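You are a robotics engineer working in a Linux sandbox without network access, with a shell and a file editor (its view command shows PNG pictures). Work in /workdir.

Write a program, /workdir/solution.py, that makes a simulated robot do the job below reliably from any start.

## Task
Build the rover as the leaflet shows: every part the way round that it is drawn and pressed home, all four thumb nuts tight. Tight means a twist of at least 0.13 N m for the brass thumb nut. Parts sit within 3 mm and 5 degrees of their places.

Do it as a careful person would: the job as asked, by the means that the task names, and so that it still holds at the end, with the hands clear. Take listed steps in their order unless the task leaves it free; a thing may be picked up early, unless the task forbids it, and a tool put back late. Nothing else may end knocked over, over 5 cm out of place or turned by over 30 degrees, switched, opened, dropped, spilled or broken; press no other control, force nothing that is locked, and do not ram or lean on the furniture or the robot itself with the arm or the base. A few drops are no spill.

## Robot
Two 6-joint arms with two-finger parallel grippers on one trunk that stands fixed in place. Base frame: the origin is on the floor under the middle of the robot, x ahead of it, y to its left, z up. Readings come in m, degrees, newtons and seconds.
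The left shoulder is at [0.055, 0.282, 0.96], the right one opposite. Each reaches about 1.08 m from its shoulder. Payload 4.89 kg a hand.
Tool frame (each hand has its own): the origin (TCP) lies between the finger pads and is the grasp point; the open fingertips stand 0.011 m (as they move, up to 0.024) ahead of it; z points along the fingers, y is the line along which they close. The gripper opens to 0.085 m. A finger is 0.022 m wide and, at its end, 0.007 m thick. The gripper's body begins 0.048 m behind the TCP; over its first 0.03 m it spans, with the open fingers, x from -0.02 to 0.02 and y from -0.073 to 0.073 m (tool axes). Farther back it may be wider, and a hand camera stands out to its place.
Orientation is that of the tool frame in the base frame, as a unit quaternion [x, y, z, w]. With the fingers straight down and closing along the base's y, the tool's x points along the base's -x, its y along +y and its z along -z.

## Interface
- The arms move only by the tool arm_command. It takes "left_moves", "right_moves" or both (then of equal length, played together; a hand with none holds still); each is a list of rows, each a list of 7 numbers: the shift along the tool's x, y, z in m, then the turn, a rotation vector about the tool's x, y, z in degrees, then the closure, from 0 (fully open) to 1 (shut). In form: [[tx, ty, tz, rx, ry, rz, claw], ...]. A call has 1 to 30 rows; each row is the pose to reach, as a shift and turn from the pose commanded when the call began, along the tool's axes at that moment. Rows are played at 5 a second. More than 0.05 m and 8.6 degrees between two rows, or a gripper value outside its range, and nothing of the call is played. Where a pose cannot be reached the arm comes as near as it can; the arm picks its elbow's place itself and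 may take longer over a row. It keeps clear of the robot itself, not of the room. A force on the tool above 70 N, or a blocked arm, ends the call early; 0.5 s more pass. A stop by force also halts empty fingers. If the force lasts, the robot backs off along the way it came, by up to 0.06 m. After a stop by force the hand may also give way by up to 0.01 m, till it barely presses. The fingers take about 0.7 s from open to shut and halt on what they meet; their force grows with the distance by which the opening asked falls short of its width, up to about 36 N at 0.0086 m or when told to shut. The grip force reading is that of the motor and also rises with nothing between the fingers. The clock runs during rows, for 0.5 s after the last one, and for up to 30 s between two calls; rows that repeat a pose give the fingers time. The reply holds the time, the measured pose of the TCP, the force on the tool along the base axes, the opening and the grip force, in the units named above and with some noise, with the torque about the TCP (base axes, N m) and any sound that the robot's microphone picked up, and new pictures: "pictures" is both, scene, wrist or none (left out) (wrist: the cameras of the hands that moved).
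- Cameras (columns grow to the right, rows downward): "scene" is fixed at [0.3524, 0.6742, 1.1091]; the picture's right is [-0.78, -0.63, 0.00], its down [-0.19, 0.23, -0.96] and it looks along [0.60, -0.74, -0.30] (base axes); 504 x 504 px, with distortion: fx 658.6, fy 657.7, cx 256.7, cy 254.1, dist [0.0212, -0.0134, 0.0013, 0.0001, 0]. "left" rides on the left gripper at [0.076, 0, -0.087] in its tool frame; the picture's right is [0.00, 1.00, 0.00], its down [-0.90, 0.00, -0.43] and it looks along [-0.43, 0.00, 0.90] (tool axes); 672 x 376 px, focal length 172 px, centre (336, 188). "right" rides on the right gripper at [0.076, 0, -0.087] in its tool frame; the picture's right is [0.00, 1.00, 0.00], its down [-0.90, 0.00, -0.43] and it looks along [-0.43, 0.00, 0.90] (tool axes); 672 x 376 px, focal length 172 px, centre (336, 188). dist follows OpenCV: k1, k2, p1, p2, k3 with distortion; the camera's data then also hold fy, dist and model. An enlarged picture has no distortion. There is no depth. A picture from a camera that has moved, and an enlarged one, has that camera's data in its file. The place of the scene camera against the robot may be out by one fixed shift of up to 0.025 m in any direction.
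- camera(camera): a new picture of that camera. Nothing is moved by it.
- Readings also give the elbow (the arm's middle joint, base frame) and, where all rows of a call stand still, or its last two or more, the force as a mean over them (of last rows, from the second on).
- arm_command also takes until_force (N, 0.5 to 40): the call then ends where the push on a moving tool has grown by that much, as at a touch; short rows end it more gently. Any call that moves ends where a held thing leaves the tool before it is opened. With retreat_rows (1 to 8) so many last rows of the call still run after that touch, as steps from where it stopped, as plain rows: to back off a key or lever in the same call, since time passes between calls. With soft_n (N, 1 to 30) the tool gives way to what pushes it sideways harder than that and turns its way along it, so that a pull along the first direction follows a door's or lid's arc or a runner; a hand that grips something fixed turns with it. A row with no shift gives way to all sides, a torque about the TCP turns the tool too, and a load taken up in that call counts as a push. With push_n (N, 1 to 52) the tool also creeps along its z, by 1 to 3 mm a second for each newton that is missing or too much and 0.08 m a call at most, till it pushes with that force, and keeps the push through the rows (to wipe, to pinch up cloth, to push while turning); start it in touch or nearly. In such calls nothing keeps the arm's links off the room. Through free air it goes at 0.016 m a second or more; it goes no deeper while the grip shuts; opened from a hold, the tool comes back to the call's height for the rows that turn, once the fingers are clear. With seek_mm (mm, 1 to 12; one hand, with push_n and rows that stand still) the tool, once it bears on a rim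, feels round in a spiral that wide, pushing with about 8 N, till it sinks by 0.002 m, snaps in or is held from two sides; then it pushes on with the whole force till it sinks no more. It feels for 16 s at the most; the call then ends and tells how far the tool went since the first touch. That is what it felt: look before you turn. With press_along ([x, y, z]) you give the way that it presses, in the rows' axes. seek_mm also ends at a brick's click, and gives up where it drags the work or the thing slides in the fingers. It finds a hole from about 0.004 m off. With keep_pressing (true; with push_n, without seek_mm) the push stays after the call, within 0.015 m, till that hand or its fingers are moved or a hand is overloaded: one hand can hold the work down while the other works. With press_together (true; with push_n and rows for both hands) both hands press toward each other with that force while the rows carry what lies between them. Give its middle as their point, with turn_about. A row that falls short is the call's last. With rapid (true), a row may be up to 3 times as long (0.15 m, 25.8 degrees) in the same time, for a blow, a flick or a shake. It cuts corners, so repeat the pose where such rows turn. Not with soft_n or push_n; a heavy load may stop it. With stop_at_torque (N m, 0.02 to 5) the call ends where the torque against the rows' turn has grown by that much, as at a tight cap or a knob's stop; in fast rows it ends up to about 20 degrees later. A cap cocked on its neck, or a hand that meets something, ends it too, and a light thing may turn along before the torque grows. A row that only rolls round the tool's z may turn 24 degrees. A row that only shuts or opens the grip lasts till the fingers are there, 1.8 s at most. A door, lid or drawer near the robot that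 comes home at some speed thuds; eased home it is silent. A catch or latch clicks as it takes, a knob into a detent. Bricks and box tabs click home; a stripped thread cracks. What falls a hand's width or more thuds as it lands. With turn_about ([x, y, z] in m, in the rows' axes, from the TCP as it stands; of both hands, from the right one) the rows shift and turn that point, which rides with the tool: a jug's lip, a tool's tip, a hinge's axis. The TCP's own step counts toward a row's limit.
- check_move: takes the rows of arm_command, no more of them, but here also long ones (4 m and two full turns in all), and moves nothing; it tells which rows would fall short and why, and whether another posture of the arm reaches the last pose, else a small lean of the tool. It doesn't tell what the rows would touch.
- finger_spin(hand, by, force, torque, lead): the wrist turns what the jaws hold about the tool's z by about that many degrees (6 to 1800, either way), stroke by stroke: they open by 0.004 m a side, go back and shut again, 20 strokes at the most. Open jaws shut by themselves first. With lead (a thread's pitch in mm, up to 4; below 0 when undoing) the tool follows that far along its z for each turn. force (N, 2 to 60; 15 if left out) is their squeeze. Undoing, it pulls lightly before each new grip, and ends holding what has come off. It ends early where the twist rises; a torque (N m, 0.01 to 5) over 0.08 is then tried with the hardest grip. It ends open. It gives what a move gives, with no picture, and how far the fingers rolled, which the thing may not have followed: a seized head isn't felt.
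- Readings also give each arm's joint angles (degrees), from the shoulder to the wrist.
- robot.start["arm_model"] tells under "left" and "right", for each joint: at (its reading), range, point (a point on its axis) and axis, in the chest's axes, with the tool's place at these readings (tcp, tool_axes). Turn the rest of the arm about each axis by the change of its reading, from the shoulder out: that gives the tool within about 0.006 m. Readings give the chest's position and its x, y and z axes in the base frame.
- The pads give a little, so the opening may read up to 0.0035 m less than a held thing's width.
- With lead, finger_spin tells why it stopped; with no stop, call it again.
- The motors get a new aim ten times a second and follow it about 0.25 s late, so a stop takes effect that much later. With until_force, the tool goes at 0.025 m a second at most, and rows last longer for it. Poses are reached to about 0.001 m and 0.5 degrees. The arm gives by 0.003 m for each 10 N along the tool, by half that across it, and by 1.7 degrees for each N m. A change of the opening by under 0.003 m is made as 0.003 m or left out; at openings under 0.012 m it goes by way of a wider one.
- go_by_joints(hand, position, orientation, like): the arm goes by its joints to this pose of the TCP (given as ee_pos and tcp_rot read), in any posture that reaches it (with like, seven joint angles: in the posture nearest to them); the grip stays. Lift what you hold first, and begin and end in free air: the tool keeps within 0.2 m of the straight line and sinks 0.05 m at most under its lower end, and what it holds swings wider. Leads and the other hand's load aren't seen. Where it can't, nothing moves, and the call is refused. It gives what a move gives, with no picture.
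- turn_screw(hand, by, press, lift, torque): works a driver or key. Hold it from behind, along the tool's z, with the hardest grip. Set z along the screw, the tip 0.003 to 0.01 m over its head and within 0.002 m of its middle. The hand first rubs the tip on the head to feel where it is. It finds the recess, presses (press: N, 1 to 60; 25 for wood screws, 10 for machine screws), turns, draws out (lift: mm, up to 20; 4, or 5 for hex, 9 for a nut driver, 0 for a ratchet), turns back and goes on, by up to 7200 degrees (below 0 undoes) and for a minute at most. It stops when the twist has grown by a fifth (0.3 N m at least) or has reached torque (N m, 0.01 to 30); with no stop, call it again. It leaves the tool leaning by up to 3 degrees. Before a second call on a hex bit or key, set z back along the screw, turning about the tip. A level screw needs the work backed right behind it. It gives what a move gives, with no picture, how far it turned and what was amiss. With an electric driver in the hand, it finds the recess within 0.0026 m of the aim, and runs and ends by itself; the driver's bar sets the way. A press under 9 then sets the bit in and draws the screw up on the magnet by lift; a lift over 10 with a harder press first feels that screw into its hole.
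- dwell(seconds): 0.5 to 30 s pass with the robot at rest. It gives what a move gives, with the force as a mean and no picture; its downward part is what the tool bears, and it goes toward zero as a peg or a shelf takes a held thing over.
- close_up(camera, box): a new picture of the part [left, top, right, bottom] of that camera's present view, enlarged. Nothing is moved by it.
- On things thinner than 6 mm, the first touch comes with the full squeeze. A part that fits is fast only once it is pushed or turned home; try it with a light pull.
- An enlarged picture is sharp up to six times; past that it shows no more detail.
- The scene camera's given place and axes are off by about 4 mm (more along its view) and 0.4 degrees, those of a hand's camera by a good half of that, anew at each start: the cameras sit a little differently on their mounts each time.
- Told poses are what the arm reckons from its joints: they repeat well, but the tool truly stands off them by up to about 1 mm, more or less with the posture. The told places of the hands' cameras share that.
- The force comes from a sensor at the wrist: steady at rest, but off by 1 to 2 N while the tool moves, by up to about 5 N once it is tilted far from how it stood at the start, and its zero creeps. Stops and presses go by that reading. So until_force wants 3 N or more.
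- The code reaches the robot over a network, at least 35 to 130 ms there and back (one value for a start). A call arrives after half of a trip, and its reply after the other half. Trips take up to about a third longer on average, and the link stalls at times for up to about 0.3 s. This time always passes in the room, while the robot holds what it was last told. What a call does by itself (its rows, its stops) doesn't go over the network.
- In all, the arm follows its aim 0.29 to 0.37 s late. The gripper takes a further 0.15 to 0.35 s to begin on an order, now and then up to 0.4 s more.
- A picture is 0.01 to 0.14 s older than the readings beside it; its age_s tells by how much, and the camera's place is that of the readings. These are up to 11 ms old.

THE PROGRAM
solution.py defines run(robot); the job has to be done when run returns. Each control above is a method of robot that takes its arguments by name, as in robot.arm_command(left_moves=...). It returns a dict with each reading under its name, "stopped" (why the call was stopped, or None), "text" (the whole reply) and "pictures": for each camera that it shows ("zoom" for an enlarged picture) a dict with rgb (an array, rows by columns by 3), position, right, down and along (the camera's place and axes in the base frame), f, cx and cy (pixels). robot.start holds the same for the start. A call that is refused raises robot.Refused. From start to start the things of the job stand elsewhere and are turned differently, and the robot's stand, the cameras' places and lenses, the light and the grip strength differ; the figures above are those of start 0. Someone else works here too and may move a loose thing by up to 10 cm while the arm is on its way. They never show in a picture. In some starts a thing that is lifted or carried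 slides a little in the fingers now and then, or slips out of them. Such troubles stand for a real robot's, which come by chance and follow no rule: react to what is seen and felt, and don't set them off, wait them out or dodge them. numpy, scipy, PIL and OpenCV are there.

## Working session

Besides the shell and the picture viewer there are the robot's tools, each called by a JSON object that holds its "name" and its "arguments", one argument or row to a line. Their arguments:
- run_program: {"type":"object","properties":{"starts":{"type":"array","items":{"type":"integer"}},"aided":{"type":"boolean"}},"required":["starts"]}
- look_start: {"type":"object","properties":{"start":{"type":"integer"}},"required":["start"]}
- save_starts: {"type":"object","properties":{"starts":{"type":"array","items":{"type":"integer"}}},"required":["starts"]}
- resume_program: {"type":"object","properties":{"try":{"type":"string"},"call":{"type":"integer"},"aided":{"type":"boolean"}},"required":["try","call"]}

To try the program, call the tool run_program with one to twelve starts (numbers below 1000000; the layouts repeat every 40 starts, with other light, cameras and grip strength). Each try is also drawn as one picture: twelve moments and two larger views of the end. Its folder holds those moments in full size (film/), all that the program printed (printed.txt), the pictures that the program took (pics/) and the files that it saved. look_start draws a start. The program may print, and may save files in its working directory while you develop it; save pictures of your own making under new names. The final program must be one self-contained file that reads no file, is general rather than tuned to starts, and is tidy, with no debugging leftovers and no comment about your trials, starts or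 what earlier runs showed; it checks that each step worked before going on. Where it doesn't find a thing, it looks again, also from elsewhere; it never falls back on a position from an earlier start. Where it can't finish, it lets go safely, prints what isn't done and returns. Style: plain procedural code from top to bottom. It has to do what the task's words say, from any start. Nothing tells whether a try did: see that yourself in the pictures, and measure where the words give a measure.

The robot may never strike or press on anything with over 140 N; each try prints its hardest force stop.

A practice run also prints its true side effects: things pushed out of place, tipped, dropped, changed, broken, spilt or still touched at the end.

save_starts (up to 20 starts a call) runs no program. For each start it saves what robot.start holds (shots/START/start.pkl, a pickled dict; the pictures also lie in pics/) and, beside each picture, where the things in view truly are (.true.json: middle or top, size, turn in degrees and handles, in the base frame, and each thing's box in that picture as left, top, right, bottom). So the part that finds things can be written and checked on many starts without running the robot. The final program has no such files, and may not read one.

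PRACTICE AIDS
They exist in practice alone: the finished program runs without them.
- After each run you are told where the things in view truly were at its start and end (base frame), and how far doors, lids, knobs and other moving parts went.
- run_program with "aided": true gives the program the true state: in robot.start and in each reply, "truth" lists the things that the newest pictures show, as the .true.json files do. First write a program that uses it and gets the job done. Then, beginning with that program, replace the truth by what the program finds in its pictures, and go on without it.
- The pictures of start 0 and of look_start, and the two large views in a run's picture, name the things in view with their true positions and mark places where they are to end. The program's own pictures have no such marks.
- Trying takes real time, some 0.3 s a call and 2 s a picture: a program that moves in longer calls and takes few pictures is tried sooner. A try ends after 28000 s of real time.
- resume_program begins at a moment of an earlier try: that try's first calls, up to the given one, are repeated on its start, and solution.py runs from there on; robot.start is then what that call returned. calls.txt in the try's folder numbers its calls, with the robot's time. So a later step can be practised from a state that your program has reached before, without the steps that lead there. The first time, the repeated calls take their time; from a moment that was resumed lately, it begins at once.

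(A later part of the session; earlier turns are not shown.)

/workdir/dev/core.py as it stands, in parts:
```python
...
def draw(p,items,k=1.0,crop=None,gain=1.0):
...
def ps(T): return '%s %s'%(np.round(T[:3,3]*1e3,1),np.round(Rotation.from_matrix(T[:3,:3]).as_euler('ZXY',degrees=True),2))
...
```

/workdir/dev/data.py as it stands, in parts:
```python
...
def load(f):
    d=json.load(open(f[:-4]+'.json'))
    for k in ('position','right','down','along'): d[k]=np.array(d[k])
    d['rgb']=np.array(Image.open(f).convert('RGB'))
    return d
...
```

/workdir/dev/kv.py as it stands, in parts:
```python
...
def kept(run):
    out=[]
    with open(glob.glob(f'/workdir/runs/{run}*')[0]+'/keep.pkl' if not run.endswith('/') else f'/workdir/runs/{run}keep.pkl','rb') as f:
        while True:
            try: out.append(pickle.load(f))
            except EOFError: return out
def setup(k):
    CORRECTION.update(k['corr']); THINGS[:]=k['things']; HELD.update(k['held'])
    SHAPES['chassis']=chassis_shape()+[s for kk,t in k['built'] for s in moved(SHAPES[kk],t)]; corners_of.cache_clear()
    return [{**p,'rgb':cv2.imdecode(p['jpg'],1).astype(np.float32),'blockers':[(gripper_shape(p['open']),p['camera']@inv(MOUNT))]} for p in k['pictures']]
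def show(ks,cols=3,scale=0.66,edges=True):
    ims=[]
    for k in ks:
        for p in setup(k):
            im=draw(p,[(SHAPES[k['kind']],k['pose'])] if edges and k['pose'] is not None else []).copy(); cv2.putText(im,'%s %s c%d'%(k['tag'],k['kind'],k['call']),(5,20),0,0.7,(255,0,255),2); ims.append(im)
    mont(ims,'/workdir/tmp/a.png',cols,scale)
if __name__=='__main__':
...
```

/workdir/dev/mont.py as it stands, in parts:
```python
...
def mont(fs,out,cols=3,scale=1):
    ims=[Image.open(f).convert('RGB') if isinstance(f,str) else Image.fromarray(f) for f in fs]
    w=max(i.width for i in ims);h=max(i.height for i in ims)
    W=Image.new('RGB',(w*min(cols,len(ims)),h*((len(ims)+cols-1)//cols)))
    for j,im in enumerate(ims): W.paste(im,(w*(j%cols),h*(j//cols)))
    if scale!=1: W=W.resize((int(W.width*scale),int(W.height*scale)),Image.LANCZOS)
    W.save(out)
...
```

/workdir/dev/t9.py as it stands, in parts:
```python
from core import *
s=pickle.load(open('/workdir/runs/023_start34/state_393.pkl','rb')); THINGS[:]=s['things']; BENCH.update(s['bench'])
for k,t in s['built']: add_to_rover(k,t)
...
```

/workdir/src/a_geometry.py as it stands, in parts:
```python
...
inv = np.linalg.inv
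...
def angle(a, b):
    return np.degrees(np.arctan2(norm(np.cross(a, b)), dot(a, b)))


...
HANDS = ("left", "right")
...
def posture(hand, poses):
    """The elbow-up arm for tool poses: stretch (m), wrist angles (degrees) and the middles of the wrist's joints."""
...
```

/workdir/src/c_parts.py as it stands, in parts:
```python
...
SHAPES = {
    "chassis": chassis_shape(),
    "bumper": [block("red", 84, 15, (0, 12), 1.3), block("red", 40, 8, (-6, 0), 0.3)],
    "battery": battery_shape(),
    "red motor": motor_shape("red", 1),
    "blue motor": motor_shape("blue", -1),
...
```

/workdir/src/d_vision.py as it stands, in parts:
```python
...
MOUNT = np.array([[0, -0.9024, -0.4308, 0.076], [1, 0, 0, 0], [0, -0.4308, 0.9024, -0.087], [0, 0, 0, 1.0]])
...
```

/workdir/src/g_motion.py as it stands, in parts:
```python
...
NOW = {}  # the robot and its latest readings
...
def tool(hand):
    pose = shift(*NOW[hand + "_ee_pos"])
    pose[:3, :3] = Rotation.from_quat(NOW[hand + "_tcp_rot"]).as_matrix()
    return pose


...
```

```bash
cd /workdir; cat tmp/f1_all.txt | cut -c1-170
```

```text
0: 0.44 0.28 0.46 leaf 0.37 [175. -34.] 2 |dec 46 |whe 64 52 |red 57 |blu 72 |bat 60 |boa 37 |bum 54 |sen 49 |lam 55 |nut 51 50 45 43 |spa 46 46 46 43 22s
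1: 0.39 0.32 0.41 leaf 0.36 [177.   4.] 4 |dec 48 |whe 60 51 |red 55 (26) |blu 71 |bat 62 |boa 34 |bum 57 |sen 52 |lam 38 |nut 60 56 48 46 |spa 45 44 39 34
    TILT nut 11 true 0 [858.7 -42.9 742. ] [-83.44  10.33  -2.51] 24s
2: 0.44 0.30 0.38 leaf 0.31 [191.  -5.] 6 |dec 52 |whe 54 52 |red 59 |blu 51 |bat 60 |boa 34 (22) |bum 71 |sen 47 |lam 49 |nut 54 49 48 46 |spa 45 44 43 43 (30) 26s
3: 0.43 0.25 0.38 leaf 0.43 [202. -41.] 0 |dec 47 |whe 51 48 |red 56 |blu 54 |bat 49 |boa 35 (19) |bum 70 (60) |sen 53 |lam 42 (29) |nut 52 50 50 48 |spa 40 38 38 36 29s
4: 0.45 0.26 0.50 leaf 0.46 [190. -11.] 1 |dec 46 |whe 55 51 |red 52 |blu 57 |bat 44 |boa 34 |bum 76 (30) |sen 58 |lam 49 |nut 56 51 50 45 (39) |spa 47 45 45 38
    TILT bumper 9 true 0 [ 842.8 -286.   753.1] [89.8  -0.45 -9.2 ] 25s
5: 0.37 0.27 0.38 leaf 0.37 [190. -33.] 4 |dec 48 |whe 66 53 |red 58 |blu 51 |bat 63 |boa 34 (19) |bum 73 (46) |sen 53 |lam 50 |nut 51 50 48 42 |spa 48 47 44 43 (30) 29s
6: 0.38 0.32 0.51 leaf 0.38 [193.  -3.] -0 |dec 49 |whe 65 45 |red 61 |blu 55 |bat 60 |boa 38 (20) |bum 72 (38) |sen 53 |lam 28 |nut 51 49 47 44 (38) |spa 41 41 39 37 27s
7: 0.33 0.33 0.41 leaf 0.44 [194.  -7.] 0 |dec 47 |whe 66 46 |red 60 |blu 57 |bat 61 |boa 38 (24) |bum 73 (41) |sen 46 |lam 48 |nut 65 51 50 40 |spa 47 44 43 38
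    TILT nut 177 true 0 [ 884.6 -347.   747.9] [-179.5    -3.3   178.91]
    TILT nut 10 true 0 [ 866.7 -284.4  741. ] [160.54  10.28  -0.78] 26s
8: 0.32 0.38 0.43 leaf 0.36 [187.  -5.] 0 |dec 47 |whe 64 40 |red 55 |blu 48 |bat 52 |boa 23 |bum 58 |sen 40 |lam 42 |nut 51 48 46 42 |spa 46 44 43 40 24s
9: 0.45 0.32 0.43 leaf 0.34 [181.  48.] 1 |dec 47 |whe 61 49 |red 56 |blu 61 |bat 53 (27) |boa 31 |bum 52 |sen 43 |lam 48 |nut 54 52 50 49 |spa 45 44 42 40 26s
10: 0.44 0.30 0.47 leaf 0.43 [194.  26.] 3 |dec 47 |whe 54 49 |red 66 |blu 64 |bat 52 |boa 37 |bum 75 |sen 52 |lam 42 |nut 53 51 49 46 |spa 44 44 43 42 22s
11: 0.45 0.33 0.52 leaf 0.45 [181.   5.] 0 |dec 49 |whe 67 48 |red 60 |blu 55 |bat 65 |boa 39 (25) |bum 76 (33) |sen 60 |lam 43 |nut 51 50 49 46 |spa 45 44 43 40 24s
12: 0.45 0.26 0.49 leaf 0.23 [198. -17.] 0 |dec 49 |whe 58 45 |red 54 |blu 65 |bat 49 |boa 29 (27) |bum 59 |sen 51 |lam 49 |nut 59 57 53 53 |spa 44 44 40 40 29s
13: 0.39 0.35 0.42 leaf 0.44 [185. -21.] -4 |dec 49 |whe 59 54 |red 64 |blu 65 |bat 55 |boa 44 (29) |bum 68 |sen 55 |lam 48 |nut 51 51 49 48 |spa 49 46 46 42 (32) 28s
14: 0.41 0.28 0.42 leaf 0.33 [205.  39.] 4 |dec 35 |whe 64 45 |red 60 (28) |blu 47 (26) |bat 63 |boa 32 |bum 50 |sen 55 |lam 42 |nut 53 53 46 45 (44) |spa 50 47 45 45
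    TILT deck 1 true 0 [983.5 264.1 756.1] [8.43 0.25 1.23]
    MISS nut [ 957. -314.] 91.0 32s
15: 0.40 0.30 0.42 leaf 0.43 [183. -18.] -1 |dec 46 |whe 65 47 |red 60 |blu 68 |bat 52 (27) |boa 36 |bum 66 (30) |sen 53 |lam 52 |nut 51 50 49 45 |spa 46 45 44 41 26s
16: 0.38 0.33 0.42 leaf 0.34 [202.  46.] 2 |dec 43 |whe 66 46 |red 62 |blu 60 |bat 57 |boa 32 (25) |bum 78 (47) |sen 56 |lam 37 |nut 58 49 48 41 |spa 51 48 45 45
    TILT nut 9 true 0 [ 820.2 -409.4  746.9] [-48.23   9.24   0.51] 25s
17: 0.49 0.24 0.43 leaf 0.46 [192. -22.] -1 |dec 54 |whe 60 53 |red 54 |blu 58 |bat 55 |boa 35 |bum 60 |sen 45 |lam 54 |nut 57 49 48 46 |spa 48 47 46 41
    MISS spacer [595. 255.] 6.0 21s
18: 0.46 0.31 0.46 leaf 0.46 [188.  38.] 0 |dec 47 |whe 62 50 |red 60 |blu 54 |bat 61 |boa 36 |bum 69 |sen 53 |lam 47 |nut 57 52 51 48 (41) |spa 47 43 41 37 23s
19: 0.36 0.32 0.48 leaf 0.43 [201.  11.] 6 |dec 46 |whe 66 50 |red 59 (40) |blu 60 (42) |bat 57 |boa 34 |bum 70 |sen 57 |lam 52 |nut 56 53 51 44 |spa 51 48 44 43 22s
20: 0.42 0.31 0.50 leaf 0.42 [189. -12.] 6 |dec 46 |whe 71 51 |red 68 |blu 60 |bat 60 |boa 32 |bum 69 |sen 48 |lam 48 |nut 58 54 48 45 |spa 49 49 48 47 28s
21: 0.38 0.30 0.43 leaf 0.29 [185. -57.] -3 |dec 51 |whe 55 34 |red 52 (27) |blu 47 (26) |bat 47 |boa 28 |bum 55 |sen 45 |lam 31 |nut 43 43 42 |spa 41 40 39 38
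    MISS blue motor [ 707. -102.] 5.0
    MISS bumper [653.  -1.] 6.0
    MISS nut [806. -15.] 6.0
    MISS nut [ 878. -149.] 5.0
    MISS nut [ 949. -152.] 5.0
    MISS nut [ 807. -194.] 88.0 27s
22: 0.44 0.26 0.37 leaf 0.38 [185.  -2.] -0 |dec 51 |whe 55 47 |red 58 |blu 62 |bat 62 |boa 36 |bum 63 |sen 51 |lam 30 |nut 60 49 42 42 |spa 49 46 45 39 23s
23: 0.40 0.35 0.46 leaf 0.39 [190.  -7.] 3 |dec 45 |whe 61 52 |red 60 |blu 63 |bat 53 |boa 37 (31) |bum 64 (51) |sen 49 |lam 53 |nut 52 51 46 44 |spa 45 43 41 40
    TILT bumper 15 true 0 [ 741.6 -134.6  749.8] [ 89.67  -0.3  -14.61] 22s
24: 0.42 0.30 0.49 leaf 0.39 [208.  -1.] -2 |dec 47 |whe 57 52 |red 45 |blu 64 |bat 52 |boa 37 |bum 69 |sen 51 |lam 55 |nut 56 54 53 45 |spa 52 38 36 32 24s
25: 0.39 0.29 0.38 leaf 0.35 [204.  51.] -5 |dec 46 |whe 63 46 |red 58 |blu 57 |bat 53 |boa 31 (27) |bum 73 |sen 53 |lam 44 |nut 57 55 52 42 |spa 48 47 41 41
    TILT nut 2 true 180 [1066.1 -168.4  737.4] [ 5.61 -1.52  0.18] 26s
26: 0.43 0.30 0.40 leaf 0.41 [195.   3.] -2 |dec 46 |whe 53 52 |red 60 (36) |blu 61 |bat 55 |boa 34 |bum 59 |sen 49 |lam 44 |nut 62 53 53 51 |spa 44 43 43 39
    TILT nut 10 true 0 [ 903.9 -209.6  745.7] [-59.66   9.88  -1.23]
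    TILT nut 12 true 0 [ 890.  -109.4  740.1] [-112.19   11.88    0.55]
    TILT nut 174 true 0 [ 814.5 -352.4  752.9] [-178.21   -3.3   175.27] 25s
27: 0.42 0.28 0.43 leaf 0.36 [202.  28.] 4 |dec 44 |whe 52 49 |red 59 |blu 59 |bat 54 (36) |boa 33 |bum 70 (30) |sen 52 |lam 44 |nut 49 49 49 48 (47) |spa 42 41 39 36
    MISS nut [ 882. -215.] 239.0 29s
28: 0.41 0.22 0.35 leaf 0.48 [182.  28.] 3 |dec 49 |whe 49 43 |red 47 |blu 59 |bat 44 |boa 28 (19) |bum 59 |sen 44 |lam 53 |nut 56 50 43 43 (32) |spa 40 38 38 37
    TILT nut 15 true 0 [ 886.3 -151.4  744.9] [-103.9    15.4     0.51]
    TILT nut 177 true 0 [ 921.4 -402.8  752. ] [-174.7    -0.35 -177.27]
    TILT nut 12 true 0 [ 787.8 -328.7  747.8] [144.09  11.51   3.85] 24s
29: 0.43 0.31 0.45 leaf 0.37 [198.  26.] -0 |dec 45 |whe 59 46 |red 61 |blu 68 |bat 52 |boa 33 |bum 50 |sen 53 |lam 38 |nut 64 46 43 39 |spa 43 43 42 40
    TILT bumper 25 true 90 [741.4 -46.6 750.6] [164.14 -25.29  -0.57] 26s
30: 0.36 0.28 0.47 leaf 0.33 [195.  36.] -1 |dec 44 |whe 55 45 |red 60 |blu 51 |bat 58 |boa 33 |bum 72 |sen 53 |lam 35 |nut 61 51 45 41 |spa 47 47 44 42 24s
31: 0.47 0.30 0.40 leaf 0.36 [185.  -6.] 3 |dec 49 |whe 61 53 |red 57 |blu 57 |bat 54 |boa 34 |bum 68 |sen 49 |lam 53 (34) |nut 49 49 48 46 (45) |spa 46 44 42 41 25s
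32: 0.46 0.25 0.44 leaf 0.45 [186.  34.] -1 |dec 47 |whe 59 54 |red 52 |blu 54 |bat 62 |boa 44 |bum 62 |sen 54 |lam 54 |nut 56 55 49 48 |spa 43 41 41 37 27s
33: 0.44 0.28 0.36 leaf 0.29 [194. -62.] -4 |dec 47 |whe 53 50 |red 48 |blu 55 |bat 46 |boa 32 |bum 64 |sen 45 |lam 54 |nut 61 56 50 43 |spa 39 38 37 37 27s
34: 0.42 0.22 0.44 leaf 0.36 [199. -48.] -8 |dec 48 |whe 50 45 |red 59 |blu 48 |bat 53 |boa 29 (19) |bum 61 |sen 51 |lam 54 |nut 55 47 46 43 |spa 44 44 41 40 23s
35: 0.42 0.32 0.50 leaf 0.38 [210.  22.] 5 |dec 41 |whe 52 51 |red 57 |blu 55 |bat 60 |boa 40 |bum 62 |sen 57 |lam 40 |nut 52 50 49 46 |spa 42 42 41 40 28s
36: 0.36 0.30 0.44 leaf 0.28 [210. -57.] -2 |dec 50 |whe 53 46 |red 60 |blu 69 |bat 46 |boa 33 |bum 69 (31) |sen 55 (25) |lam 41 |nut 55 55 51 45 (45) |spa 42 38 36 35 27
37: 0.43 0.31 0.42 leaf 0.34 [197.  -9.] 1 |dec 47 |whe 63 52 |red 57 (29) |blu 63 |bat 60 |boa 34 |bum 63 |sen 57 |lam 60 |nut 58 54 53 43 |spa 46 45 44 41 28s
38: 0.47 0.29 0.48 leaf 0.36 [186.   1.] -1 |dec 43 |whe 56 52 |red 57 |blu 66 |bat 60 |boa 38 (35) |bum 77 (35) |sen 55 |lam 50 |nut 65 50 49 47 |spa 47 45 42 41
    TILT nut 12 true 0 [865.9 -74.2 741.2] [-48.89  11.81  -3.43]
    TILT nut 176 true 0 [ 770.9 -351.1  754.1] [-178.8    -1.65  175.99] 25s
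39: 0.48 0.29 0.33 leaf 0.35 [175.   3.] -2 |dec 44 |whe 58 49 |red 54 |blu 56 |bat 55 |boa 35 |bum 63 |sen 48 |lam 53 |nut 56 53 51 50 |spa 49 46 44 41 27s
```

```bash
cd /workdir; grep -E "hold nut|TROUBLE|nut on|gripped|put down|examine|stock" runs/027_start34/log.txt | tail -42 | cut -c1-170; cd dev; python - <<'EOF'
from kv import *
K=kept('023_start34/'); K2=kept('027_start34/')
ks=[k for k in K if k['tag']=='hold' and k['kind']=='nut']+[k for k in K2 if k['tag']=='hold']
ims=[]
for k in ks[:8]:
    p=setup(k)[0]
    a=draw(p,[(SHAPES['nut'],k['prior'])],gain=1.3).copy(); b=np.clip(p['rgb']*1.3,0,255).astype(np.uint8)
    cv2.putText(a,'c%d'%k['call'],(160,20),0,0.7,(255,0,255),2)
    ims+=[a[:,140:532],b[:,140:532]]
mont(ims,'/workdir/tmp/a.png',4,0.85)
EOF
```

```text
 984 c592 examine nut [ 649.8 -146.2  747.6] [-35.9   3.   -1.3] -> [ 649.1 -147.6  745.3] [-28.7   0.   -0. ] [0.54 0.54]
 993 c596 gripped [-0.1  0.4  0.2] [-0.1 -0.3 -0.1] 19.599999999999998
 998 c599 hold nut [1.4 1.1 0.2] [-0. -0.  0.] 0.37 slid [ 5.3  1.1 -6.4] [ -0.   -0.1 -16.1] 0.48
 998 c600 TROUBLE the nut cannot be put in as it is held
1006 c602 put down [-0.3  0.4  8.1] [-0.  0.  0.]
1017 c631 rover in stock [614.   28.4 740. ] [-0.6  0.  -0. ] [0.41 0.41]
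1017 c631 stock tan 43 lea 29 whi 23 cha 100 boa 31 sen 50 lam 30 nut 44
1028 c635 examine nut [ 652.7 -142.4  746.7] [-43.    4.5   0.2] -> [ 652.1 -143.8  745.1] [-140.3   -0.     0. ] [0.52 0.52]
1038 c639 gripped [-0.1 -0.1  0.1] [0.1 0.3 0.1] 20.0
1042 c642 hold nut [1.1 0.9 0.2] [-0.   0.1 -0. ] 0.38 slid [ 5.9  1.  -7.4] [ -0.   -0.1 -14.5] 0.47
1042 c643 TROUBLE the nut cannot be put in as it is held
1050 c645 put down [ 0.1 -0.5  9. ] [-0.  0.  0.]
1060 c674 rover in stock [613.6  28.5 740. ] [-0.7  0.  -0. ] [0.43 0.44]
1060 c674 stock tan 43 lea 29 whi 23 cha 100 boa 35 sen 53 lam 56 nut 53 nut 53
1073 c678 examine nut [ 655.6 -140.1  747.4] [126.3  -0.6   1. ] -> [ 654.9 -140.4  745.2] [130.  -0.  -0.] [0.55 0.55]
1082 c682 gripped [ 0.4 -0.3  0.3] [-0.2  0.   0.2] 19.2
1087 c685 hold nut [0.9 1.  0.2] [-0.   0.  -0.1] 0.35 slid [ 6.   2.  -6.5] [  0.   -0.  -10.5] 0.40
1091 c688 nut on [ 0.21 -0.16 14.17] [-0.8, -1.2, 2.0] [ 1.4  1.  29.4] [ -90.    -0.1 -180. ]
1091 c688 TROUBLE the nut did not go onto its post
1098 c690 put down [-0.3  0.1 -0.8] [-0.  0.  0.]
1109 c719 rover in stock [613.8  28.8 740. ] [-0.6 -0.  -0. ] [0.34 0.34]
1109 c719 stock tan 43 lea 29 whi 23 cha 100 boa 36 sen 55 lam 45 nut 47
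1121 c723 examine nut [739.6 -80.1 740.9] [99.6  0.5 -0.8] -> [739.8 -81.6 739.8] [-2.2  0.  -0. ] [0.57 0.57]
1130 c727 gripped [ 0.   0.1 -0.2] [-0.1 -0.3  0.2] 19.2
1136 c730 hold nut [1.3 0.8 0.2] [-0.  -0.  -0.2] 0.36 slid [ 6.2  1.9 -6.5] [  0.   -0.  -12.5] 0.42
1136 c731 TROUBLE the nut cannot be put in as it is held
1144 c733 put down [0.2 0.1 9.3] [-0.  0.  0.]
1154 c762 rover in stock [614.   28.6 740. ] [-0.6  0.  -0. ] [0.41 0.41]
1154 c762 stock tan 43 lea 29 whi 23 cha 100 boa 31 sen 53 lam 39 nut 44
1170 c766 examine nut [744.1 -82.3 742.6] [98.6  0.5  0.7] -> [744.7 -82.6 739.7] [ 5.4  0.  -0. ] [0.55 0.56]
1180 c770 gripped [ 0.5 -0.4 -0.4] [-0.1  0.1  0.2] 19.599999999999998
1185 c773 hold nut [1.4 0.7 0.2] [-0.   0.  -0.3] 0.39 slid [ 6.3  1.4 -5.6] [-0.   0.  -1.1] 0.46
1185 c774 TROUBLE the nut cannot be put in as it is held
1195 c776 put down [-0.4  0.5  5.4] [-0.  0.  0.]
1206 c805 rover in stock [614.1  28.3 740. ] [-0.7  0.  -0. ] [0.42 0.42]
1206 c805 stock tan 43 lea 29 whi 23 cha 100 boa 32 sen 50 lam 31 nut 46
1220 c809 examine nut [749.9 -80.8 742.7] [113.3   1.5  -1.9] -> [751.1 -81.4 740. ] [105.6  -0.   -0. ] [0.57 0.56]
1229 c813 gripped [ 0.2 -0.1 -0.5] [0.2 0.3 0.2] 19.2
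1235 c816 hold nut [1.6 1.  0.2] [-0.   0.  -0.3] 0.42 slid [ 4.3  1.5 -3. ] [-0.   0.1 -1.5] 0.51
1239 c819 nut on [ 0.11  0.27 16.19] [-1.2, -1.6, 0.7] [ 4.5  1.5 22.4] [ 90.   -1.3 179.9]
1239 c819 TROUBLE the nut did not go onto its post
1246 c821 put down [0.  0.9 2.8] [-0.  0.  0.]
```

View /workdir/tmp/a.png

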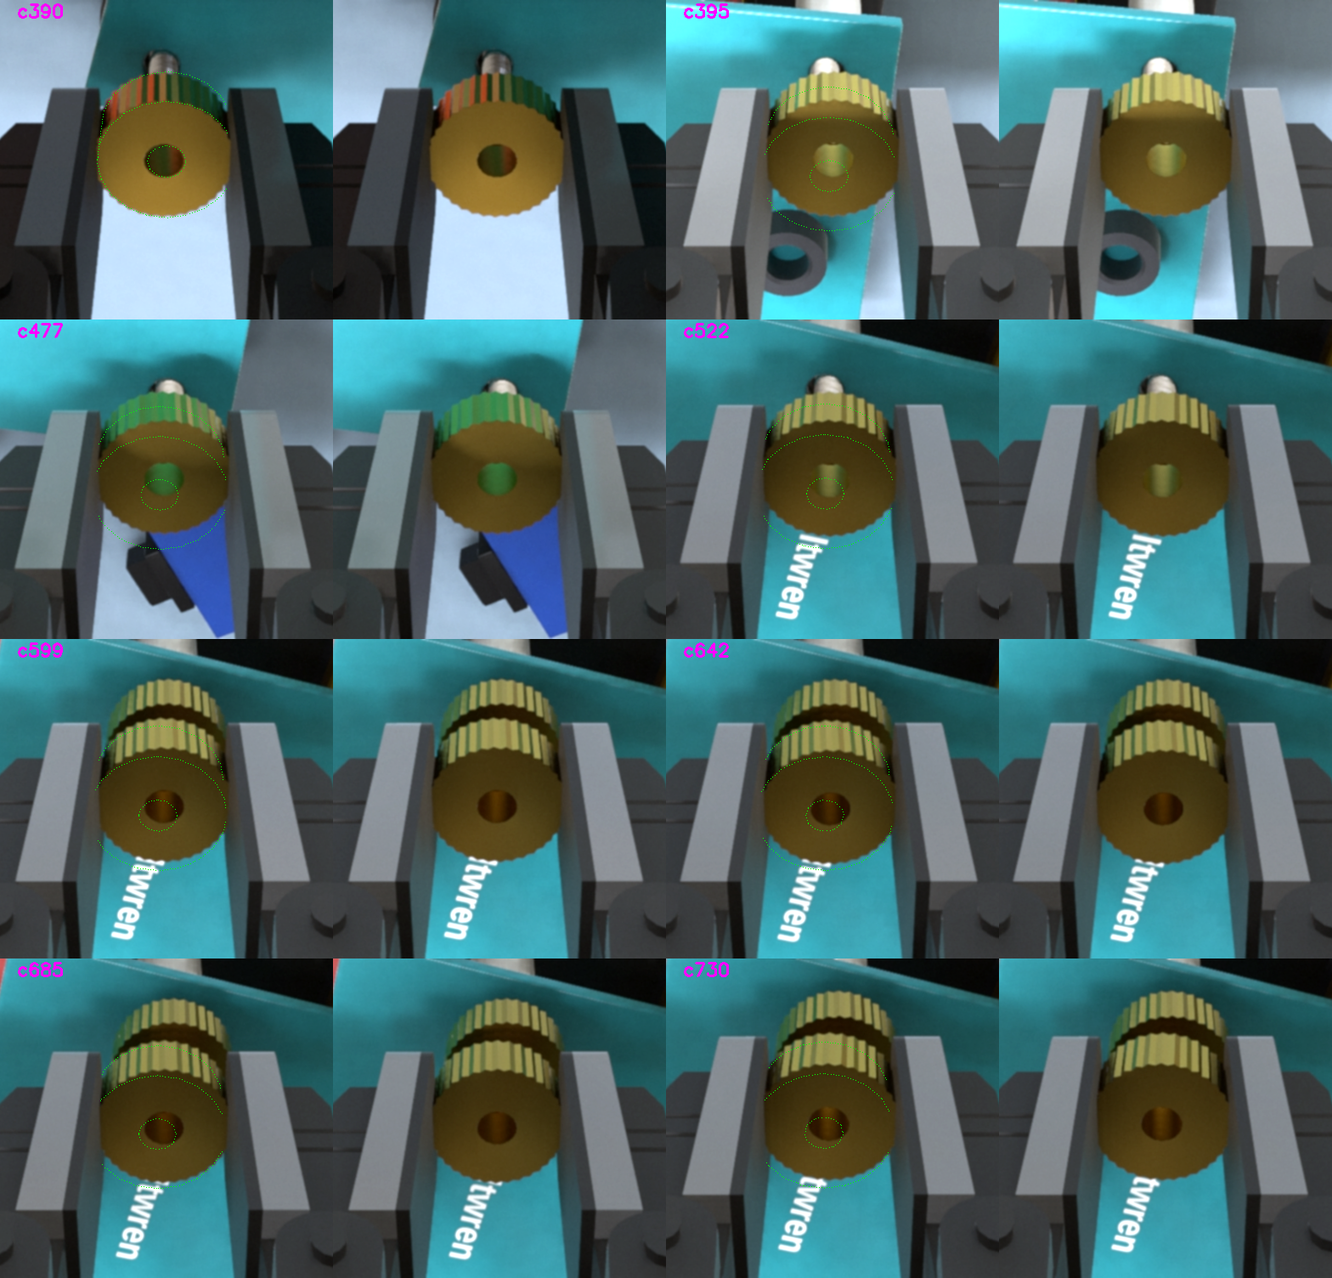

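```bash
cd /workdir/dev; python - <<'EOF'
from kv import *
K=kept('022_start34/')+kept('023_start34/')+kept('027_start34/')+kept('022_start2/')
for k in K:
    if k['tag']=='hold':
        p=k['pictures'][0]; h=p['hand']
        print(k['call'],k['kind'][:4],h,'roll %.0f'%posture(h,k['tool'])['roll'],'tilt %.0f'%angle(k['tool'][:3,2],-Z),ps(inv(k['tool']@MOUNT)@p['camera']),np.round(p['centre'],1),round(p['f']))
EOF
```

```text
55 chas left roll 64 tilt 0 [-0.2 -0.1  0.4] [ 0.04 -0.04 -0.02] [336.  151.8] 239
71 batt left roll 64 tilt 0 [ 0.1 -0.2  0.3] [ 0.01 -0.04 -0.1 ] [336.   55.9] 820
74 batt left roll 64 tilt 0 [-0.1  0.1  0.4] [ 0.01  0.03 -0.05] [335.3  55.2] 817
93 bump right roll 72 tilt 60 [ 1.   1.1 -0.6] [0.05 0.1  0.04] [336.   94.4] 580
108 bump left roll -19 tilt 30 [-0.2 -0.   0.1] [ 0.01  0.08 -0.05] [336.  114.8] 544
152 bump left roll -17 tilt 0 [ 0.3 -0.3  0.6] [ 0.14  0.1  -0.11] [336.   98.5] 585
155 bump left roll -18 tilt 0 [ 0.1 -0.4  0.6] [ 0.03  0.03 -0.07] [334.3 100.9] 584
178 red  left roll 72 tilt 15 [-0.3 -0.3  0.4] [ 0.03  0.05 -0.08] [335.8  -7.4] 743
181 red  left roll 72 tilt 14 [ 0.  -0.3  0.3] [ 0.07  0.05 -0.1 ] [338.2  -9.9] 744
201 blue right roll 114 tilt 15 [ 1.6  0.6 -0. ] [ 0.16  0.04 -0.12] [336.2  49.9] 674
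204 blue right roll 114 tilt 15 [1.6 0.4 0.1] [ 0.13 -0.02 -0.04] [328.2  53.5] 673
224 whee left roll -22 tilt 0 [-0.2 -0.6  0.8] [ 0.2   0.03 -0.12] [336.   89.5] 676
227 whee left roll -22 tilt 0 [ 0.4 -0.2  0.4] [ 0.11  0.04 -0.08] [337.8  94. ] 675
255 whee right roll 31 tilt 0 [-0.2  1.4  0.4] [ 0.06 -0.04 -0.04] [336.   14.3] 721
258 whee right roll 31 tilt 0 [-0.2  1.6  0.4] [ 0.02  0.18 -0.04] [335.8   5. ] 722
286 spac left roll 40 tilt 0 [ 0.1 -0.2  0.4] [ 0.07  0.06 -0.06] [336.  -22.8] 1029
329 spac left roll -4 tilt 0 [ 0.4 -0.3  0.4] [ 0.03  0.08 -0.04] [336.  32.] 1030
372 spac left roll -19 tilt 0 [0.1 0.1 0.4] [ 0.15  0.08 -0.03] [336.    7.2] 1029
416 spac left roll 10 tilt 0 [ 0.  -0.1  0.3] [ 0.09  0.04 -0.08] [336.   16.2] 1029
459 spac left roll -15 tilt 60 [ 0.2 -0.8 -0.2] [-0.04  0.04 -0.12] [336.   80.6] 1030
286 spac left roll 25 tilt 1 [ 0.  -0.3  0.6] [ 0.09  0.14 -0.  ] [336.  -1.] 1030
307 spac left roll -22 tilt 0 [ 0.4 -0.1  0.2] [ 0.14  0.13 -0.04] [336.   22.2] 1029
328 spac left roll 58 tilt 0 [0.1 0.3 0.5] [ 0.08  0.01 -0.03] [336.   19.2] 1029
349 spac left roll 61 tilt 0 [-0.1 -0.4  0.7] [ 0.17 -0.03 -0.05] [336.   21.6] 1029
370 deck left roll 65 tilt 0 [-0.1  0.2  0.4] [ 0.05  0.03 -0.09] [336.  142.4] 292
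390 nut right roll 6 tilt 0 [-0.6  1.5  0.8] [ 0.02  0.09 -0.05] [336.   21.6] 1029
395 nut right roll -165 tilt 0 [ 0.2 -0.9 -0.5] [0.17 0.02 0.02] [339.6  22.2] 1029
477 nut right roll -165 tilt 0 [ 0.3 -1.  -0.5] [ 0.09 -0.05 -0.02] [336.   25.4] 1030
522 nut right roll -165 tilt 0 [ 0.5 -0.6 -0.8] [ 0.21  0.07 -0.02] [336.   19.2] 1029
599 nut right roll -165 tilt 0 [ 0.5 -0.9 -0.2] [ 0.06  0.03 -0.  ] [336.   17.6] 1030
642 nut right roll -165 tilt 0 [ 0.3 -0.9 -0.2] [0.06 0.03 0.03] [336.   17.6] 1030
685 nut right roll -165 tilt 0 [ 0.7 -0.9 -0.6] [ 0.1   0.01 -0.06] [336.   28.4] 1030
730 nut right roll -165 tilt 0 [ 0.2 -0.6 -0.6] [0.03 0.04 0.12] [336.   10.4] 1030
773 nut right roll -165 tilt 0 [ 0.4 -0.7 -0.3] [ 0.13 -0.05 -0.01] [336.   12.8] 1030
816 nut right roll -165 tilt 0 [ 0.7 -0.6 -0.6] [ 0.11  0.03 -0.02] [336.   10.2] 1029
55 chas left roll -15 tilt 0 [-0.2 -0.2  0.5] [0.09 0.14 0.08] [336. 106.] 261
71 batt left roll -16 tilt 0 [-0.3 -0.3  0.6] [ 0.1  -0.02  0.05] [336.   50.2] 820
74 batt left roll -16 tilt 1 [-0.4  0.1  0.4] [0.07 0.12 0.02] [336.5  52. ] 819
94 bump right roll -71 tilt 30 [0.3 0.9 1.2] [ 0.06 -0.02 -0.06] [336.  129.6] 576
97 bump right roll -71 tilt 30 [0.2 0.8 1.3] [ 0.06 -0.   -0.04] [334.8 129.2] 576
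120 red  left roll 162 tilt 0 [0.3 0.1 0.6] [ 0.07  0.   -0.11] [336.   48.1] 676
123 red  left roll 162 tilt 1 [0.2 0.3 0.9] [ 0.09 -0.01 -0.04] [335.2  47.7] 676
143 blue right roll -148 tilt 15 [-1.4  0.4  0.2] [ 0.02 -0.08 -0.04] [336.2  49.9] 673
146 blue right roll -149 tilt 15 [-1.3  0.7 -0.1] [-0.01  0.02 -0.06] [342.3  47.1] 674
166 whee left roll 82 tilt 0 [-0.3  0.4  0.4] [ 0.05  0.06 -0.03] [336.    7.1] 718
169 whee left roll 82 tilt 0 [-0.3  0.2  0.8] [ 0.01  0.06 -0.06] [337.5   4.7] 717
197 whee right roll -67 tilt 0 [0.3 1.5 0.6] [ 0.03  0.02 -0.  ] [336.  -24.5] 727
200 whee right roll -67 tilt 0 [0.4 1.2 0.6] [ 0.05 -0.04 -0.01] [333.  -23.2] 725
228 spac left roll 5 tilt 15 [-0.4 -0.   0.7] [0.1  0.1  0.05] [336.   44.6] 1030
249 spac left roll -11 tilt 0 [-0.3  0.   0.5] [0.12 0.06 0.06] [336.   32.6] 1030
292 spac left roll -12 tilt 0 [-0.3 -0.1  0.7] [0.   0.12 0.03] [336.   30.6] 1029
335 spac right roll 28 tilt 0 [ 1.3  0.4 -0. ] [0.02 0.16 0.04] [336.   19.8] 1029
378 spac left roll -16 tilt 0 [-0.2  0.3  0.6] [ 0.09  0.12 -0.01] [336. -24.] 1029
421 spac right roll 28 tilt 0 [ 1.4  0.3 -0. ] [0.08 0.13 0.02] [336.   29.4] 1029
464 spac right roll 28 tilt 0 [1.4 0.  0.1] [-0.02  0.19  0.02] [336.    4.8] 1029
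507 spac left roll -15 tilt 0 [-0.1 -0.3  0.6] [0.08 0.11 0.07] [336.   -4.6] 1030
```

```bash
cd /workdir/dev; python - <<'EOF'
from kv import *
for runs in (['022_start34/','023_start34/','027_start34/'],['022_start2/'],['022_start6/'],['022_start4/']):
  K=sum([kept(r) for r in runs],[])
  for h in HANDS:
    A=[];b=[];rows_=[]
    for k in K:
        if k['tag']=='hold' and k['pictures'][0]['hand']==h:
            p=k['pictures'][0]; d=(p['camera']-k['tool']@MOUNT)[:3,3]*1e3
            A.append(np.hstack([np.eye(3),k['tool'][:3,:3]])); b.append(d); rows_.append((k['call'],k['tool'][:3,3],d))
    A=np.vstack(A); b=np.concatenate(b); x=np.linalg.solve(A.T@A+0.01*np.eye(6),A.T@b)
    print(runs[0],h,'base',x[:3],'tool',x[3:],'rms',np.std(A@x-b).round(2),len(b)//3)
import pickle
for i in range(12):
    s=pickle.load(open(f'/workdir/shots/{i}/start.pkl','rb')); o=[]
    for h in HANDS:
        NOW.update(s); p=s['pictures'][h]
        o.append((np.array(p['position'])-(tool(h)@MOUNT)[:3,3])*1e3)
    print(i,*o, s['left_ee_pos'], p['position'])
EOF
```

```text
022_start34/ left base [-0.16  0.05 -0.74] tool [-0.18  0.12 -0.25] rms 0.18 20
022_start34/ right base [ 1.34 -0.18 -0.09] tool [-0.31  0.01 -0.2 ] rms 0.16 15
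022_start2/ left base [-0.18 -0.23  0.05] tool [-0.36 -0.05  0.58] rms 0.14 12
022_start2/ right base [-0.14  1.32 -0.18] tool [-0.3   0.07 -0.22] rms 0.13 9
022_start6/ left base [-0.31  0.02 -0.9 ] tool [-0.29  0.12 -0.31] rms 0.14 10
022_start6/ right base [1.71 0.7  0.17] tool [-0.45  0.02  0.03] rms 0.11 8
022_start4/ left base [-0.25  0.03 -0.39] tool [-0.34 -0.01  0.01] rms 0.19 7
022_start4/ right base [1.31 0.22 0.15] tool [-0.26  0.01  0.2 ] rms 0.2 8
0 [ 0.6  0.1 -0.4] [-0.3 -1.1  0. ] [0.5778, 0.2663, 1.082] [ 0.43 -0.24  1.17]
1 [-0.07  0.1  -0.65] [1.5 1.3 0.1] [0.4785, 0.2923, 1.0901] [ 0.56 -0.15  1.12]
2 [ 0.  -0.4 -0.5] [ 0.2   1.27 -0.1 ] [0.6557, 0.3642, 1.0597] [ 0.59 -0.16  1.09]
3 [ 0.9 -0.1 -0.6] [-1.1 -0.7  0.3] [0.6503, 0.4028, 1.0804] [ 0.58 -0.2   1.08]
4 [ 0.1  0.2 -0.5] [ 1.6  0.4 -0.1] [0.6183, 0.1391, 1.0345] [ 0.48 -0.23  1.12]
5 [ 0.   -0.07 -0.4 ] [1.2 1.  0.1] [0.5628, 0.2041, 1.0647] [ 0.62 -0.27  1.07]
6 [-0.3  -0.17 -0.6 ] [1.7 0.4 0.2] [0.5224, 0.2035, 1.0412] [ 0.63 -0.33  1.09]
7 [ 0.77  0.   -0.55] [-1.6 -0.2  0. ] [0.6866, 0.3286, 1.0314] [ 0.54 -0.23  1.1 ]
8 [ 0.2  0.4 -0.5] [ 1.6 -0.2  0.1] [0.6224, 0.1124, 1.0418] [ 0.6  -0.31  1.17]
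9 [ 0.5 -0.2 -0.4] [-0.5 -1.1  0.2] [0.6476, 0.2432, 1.0554] [ 0.47 -0.14  1.18]
10 [ 0.3  0.1 -0.5] [ 1.4 -0.7 -0.3] [0.5833, 0.2361, 1.0092] [ 0.56 -0.24  1.18]
11 [ 0.2  0.  -0.6] [ 0.6 -1.4 -0.1] [0.6777, 0.3758, 1.0036] [ 0.57 -0.21  1.13]
```

```bash
cd /workdir; for r in runs/022*; do echo $r; grep -E "MARK (stock|chassis|wheel|spacer|deck)|END" $r/log.txt | cut -c1-80 | sed -n '1p;2p;4p;$p'; stat -c '%y' $r/log.txt $r/solution.py; done; grep -E "MARK" runs/027_start34/log.txt | tail -12; nproc; ps aux --sort=-%cpu | head -5
```

```text
runs/022_start2
  62 c44 === MARK stock cpu 36 real 168
  87 c59 === MARK chassis cpu 39 real 206
 265 c185 === MARK wheel cpu 51 real 467
 764 c512 END cpu 271 real 1388
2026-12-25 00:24:44.514441483 +0000
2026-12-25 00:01:35.117448428 +0000
runs/022_start34
  59 c44 === MARK stock cpu 30 real 160
  86 c59 === MARK chassis cpu 34 real 199
 335 c243 === MARK wheel cpu 65 real 604
 746 c503 END cpu 259 real 1341
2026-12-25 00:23:55.884962114 +0000
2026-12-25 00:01:33.976291434 +0000
runs/022_start4
  63 c44 === MARK stock cpu 33 real 167
  90 c59 === MARK chassis cpu 37 real 207
 268 c185 === MARK wheel cpu 48 real 462
 609 c466 END cpu 157 real 1138
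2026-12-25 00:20:31.214214298 +0000
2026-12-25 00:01:32.386086333 +0000
runs/022_start6
  61 c44 === MARK stock cpu 34 real 150
  86 c59 === MARK chassis cpu 38 real 189
 255 c185 === MARK wheel cpu 50 real 436
 780 c580 END cpu 296 real 1438
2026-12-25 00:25:33.466505370 +0000
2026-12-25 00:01:34.447539179 +0000
 995 c597 === MARK held cpu 43 real 1073
 998 c600 === MARK trouble cpu 45 real 1082
1039 c640 === MARK held cpu 55 real 1145
1042 c643 === MARK trouble cpu 56 real 1153
1084 c683 === MARK held cpu 67 real 1256
1091 c688 === MARK trouble cpu 69 real 1289
1132 c728 === MARK held cpu 78 real 1438
1136 c731 === MARK trouble cpu 80 real 1463
1181 c771 === MARK held cpu 95 real 1654
1185 c774 === MARK trouble cpu 98 real 1676
1231 c814 === MARK held cpu 111 real 1865
1239 c819 === MARK trouble cpu 113 real 1913
2
USER       PID %CPU %MEM    VSZ   RSS TTY      STAT START   TIME COMMAND
root       676  0.4  0.0      0     0 ?        I    Dec24   1:23 [kdamond.0]
root         1  0.3  0.3  66236 13556 ?        S<Ll Dec24   1:07 /process_api --firecracker-init --addr 0.0.0.0:2024 --max-ws-buffer-size 32768 --block-local-connections --log-vsock-port 5002 --control-vsock-port 5001 --listen-vsock-port 2024 --tcp-readiness-only --auth-required
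root        43  0.0  0.0      0     0 ?        SN   Dec24   0:04 [khugepaged]
```

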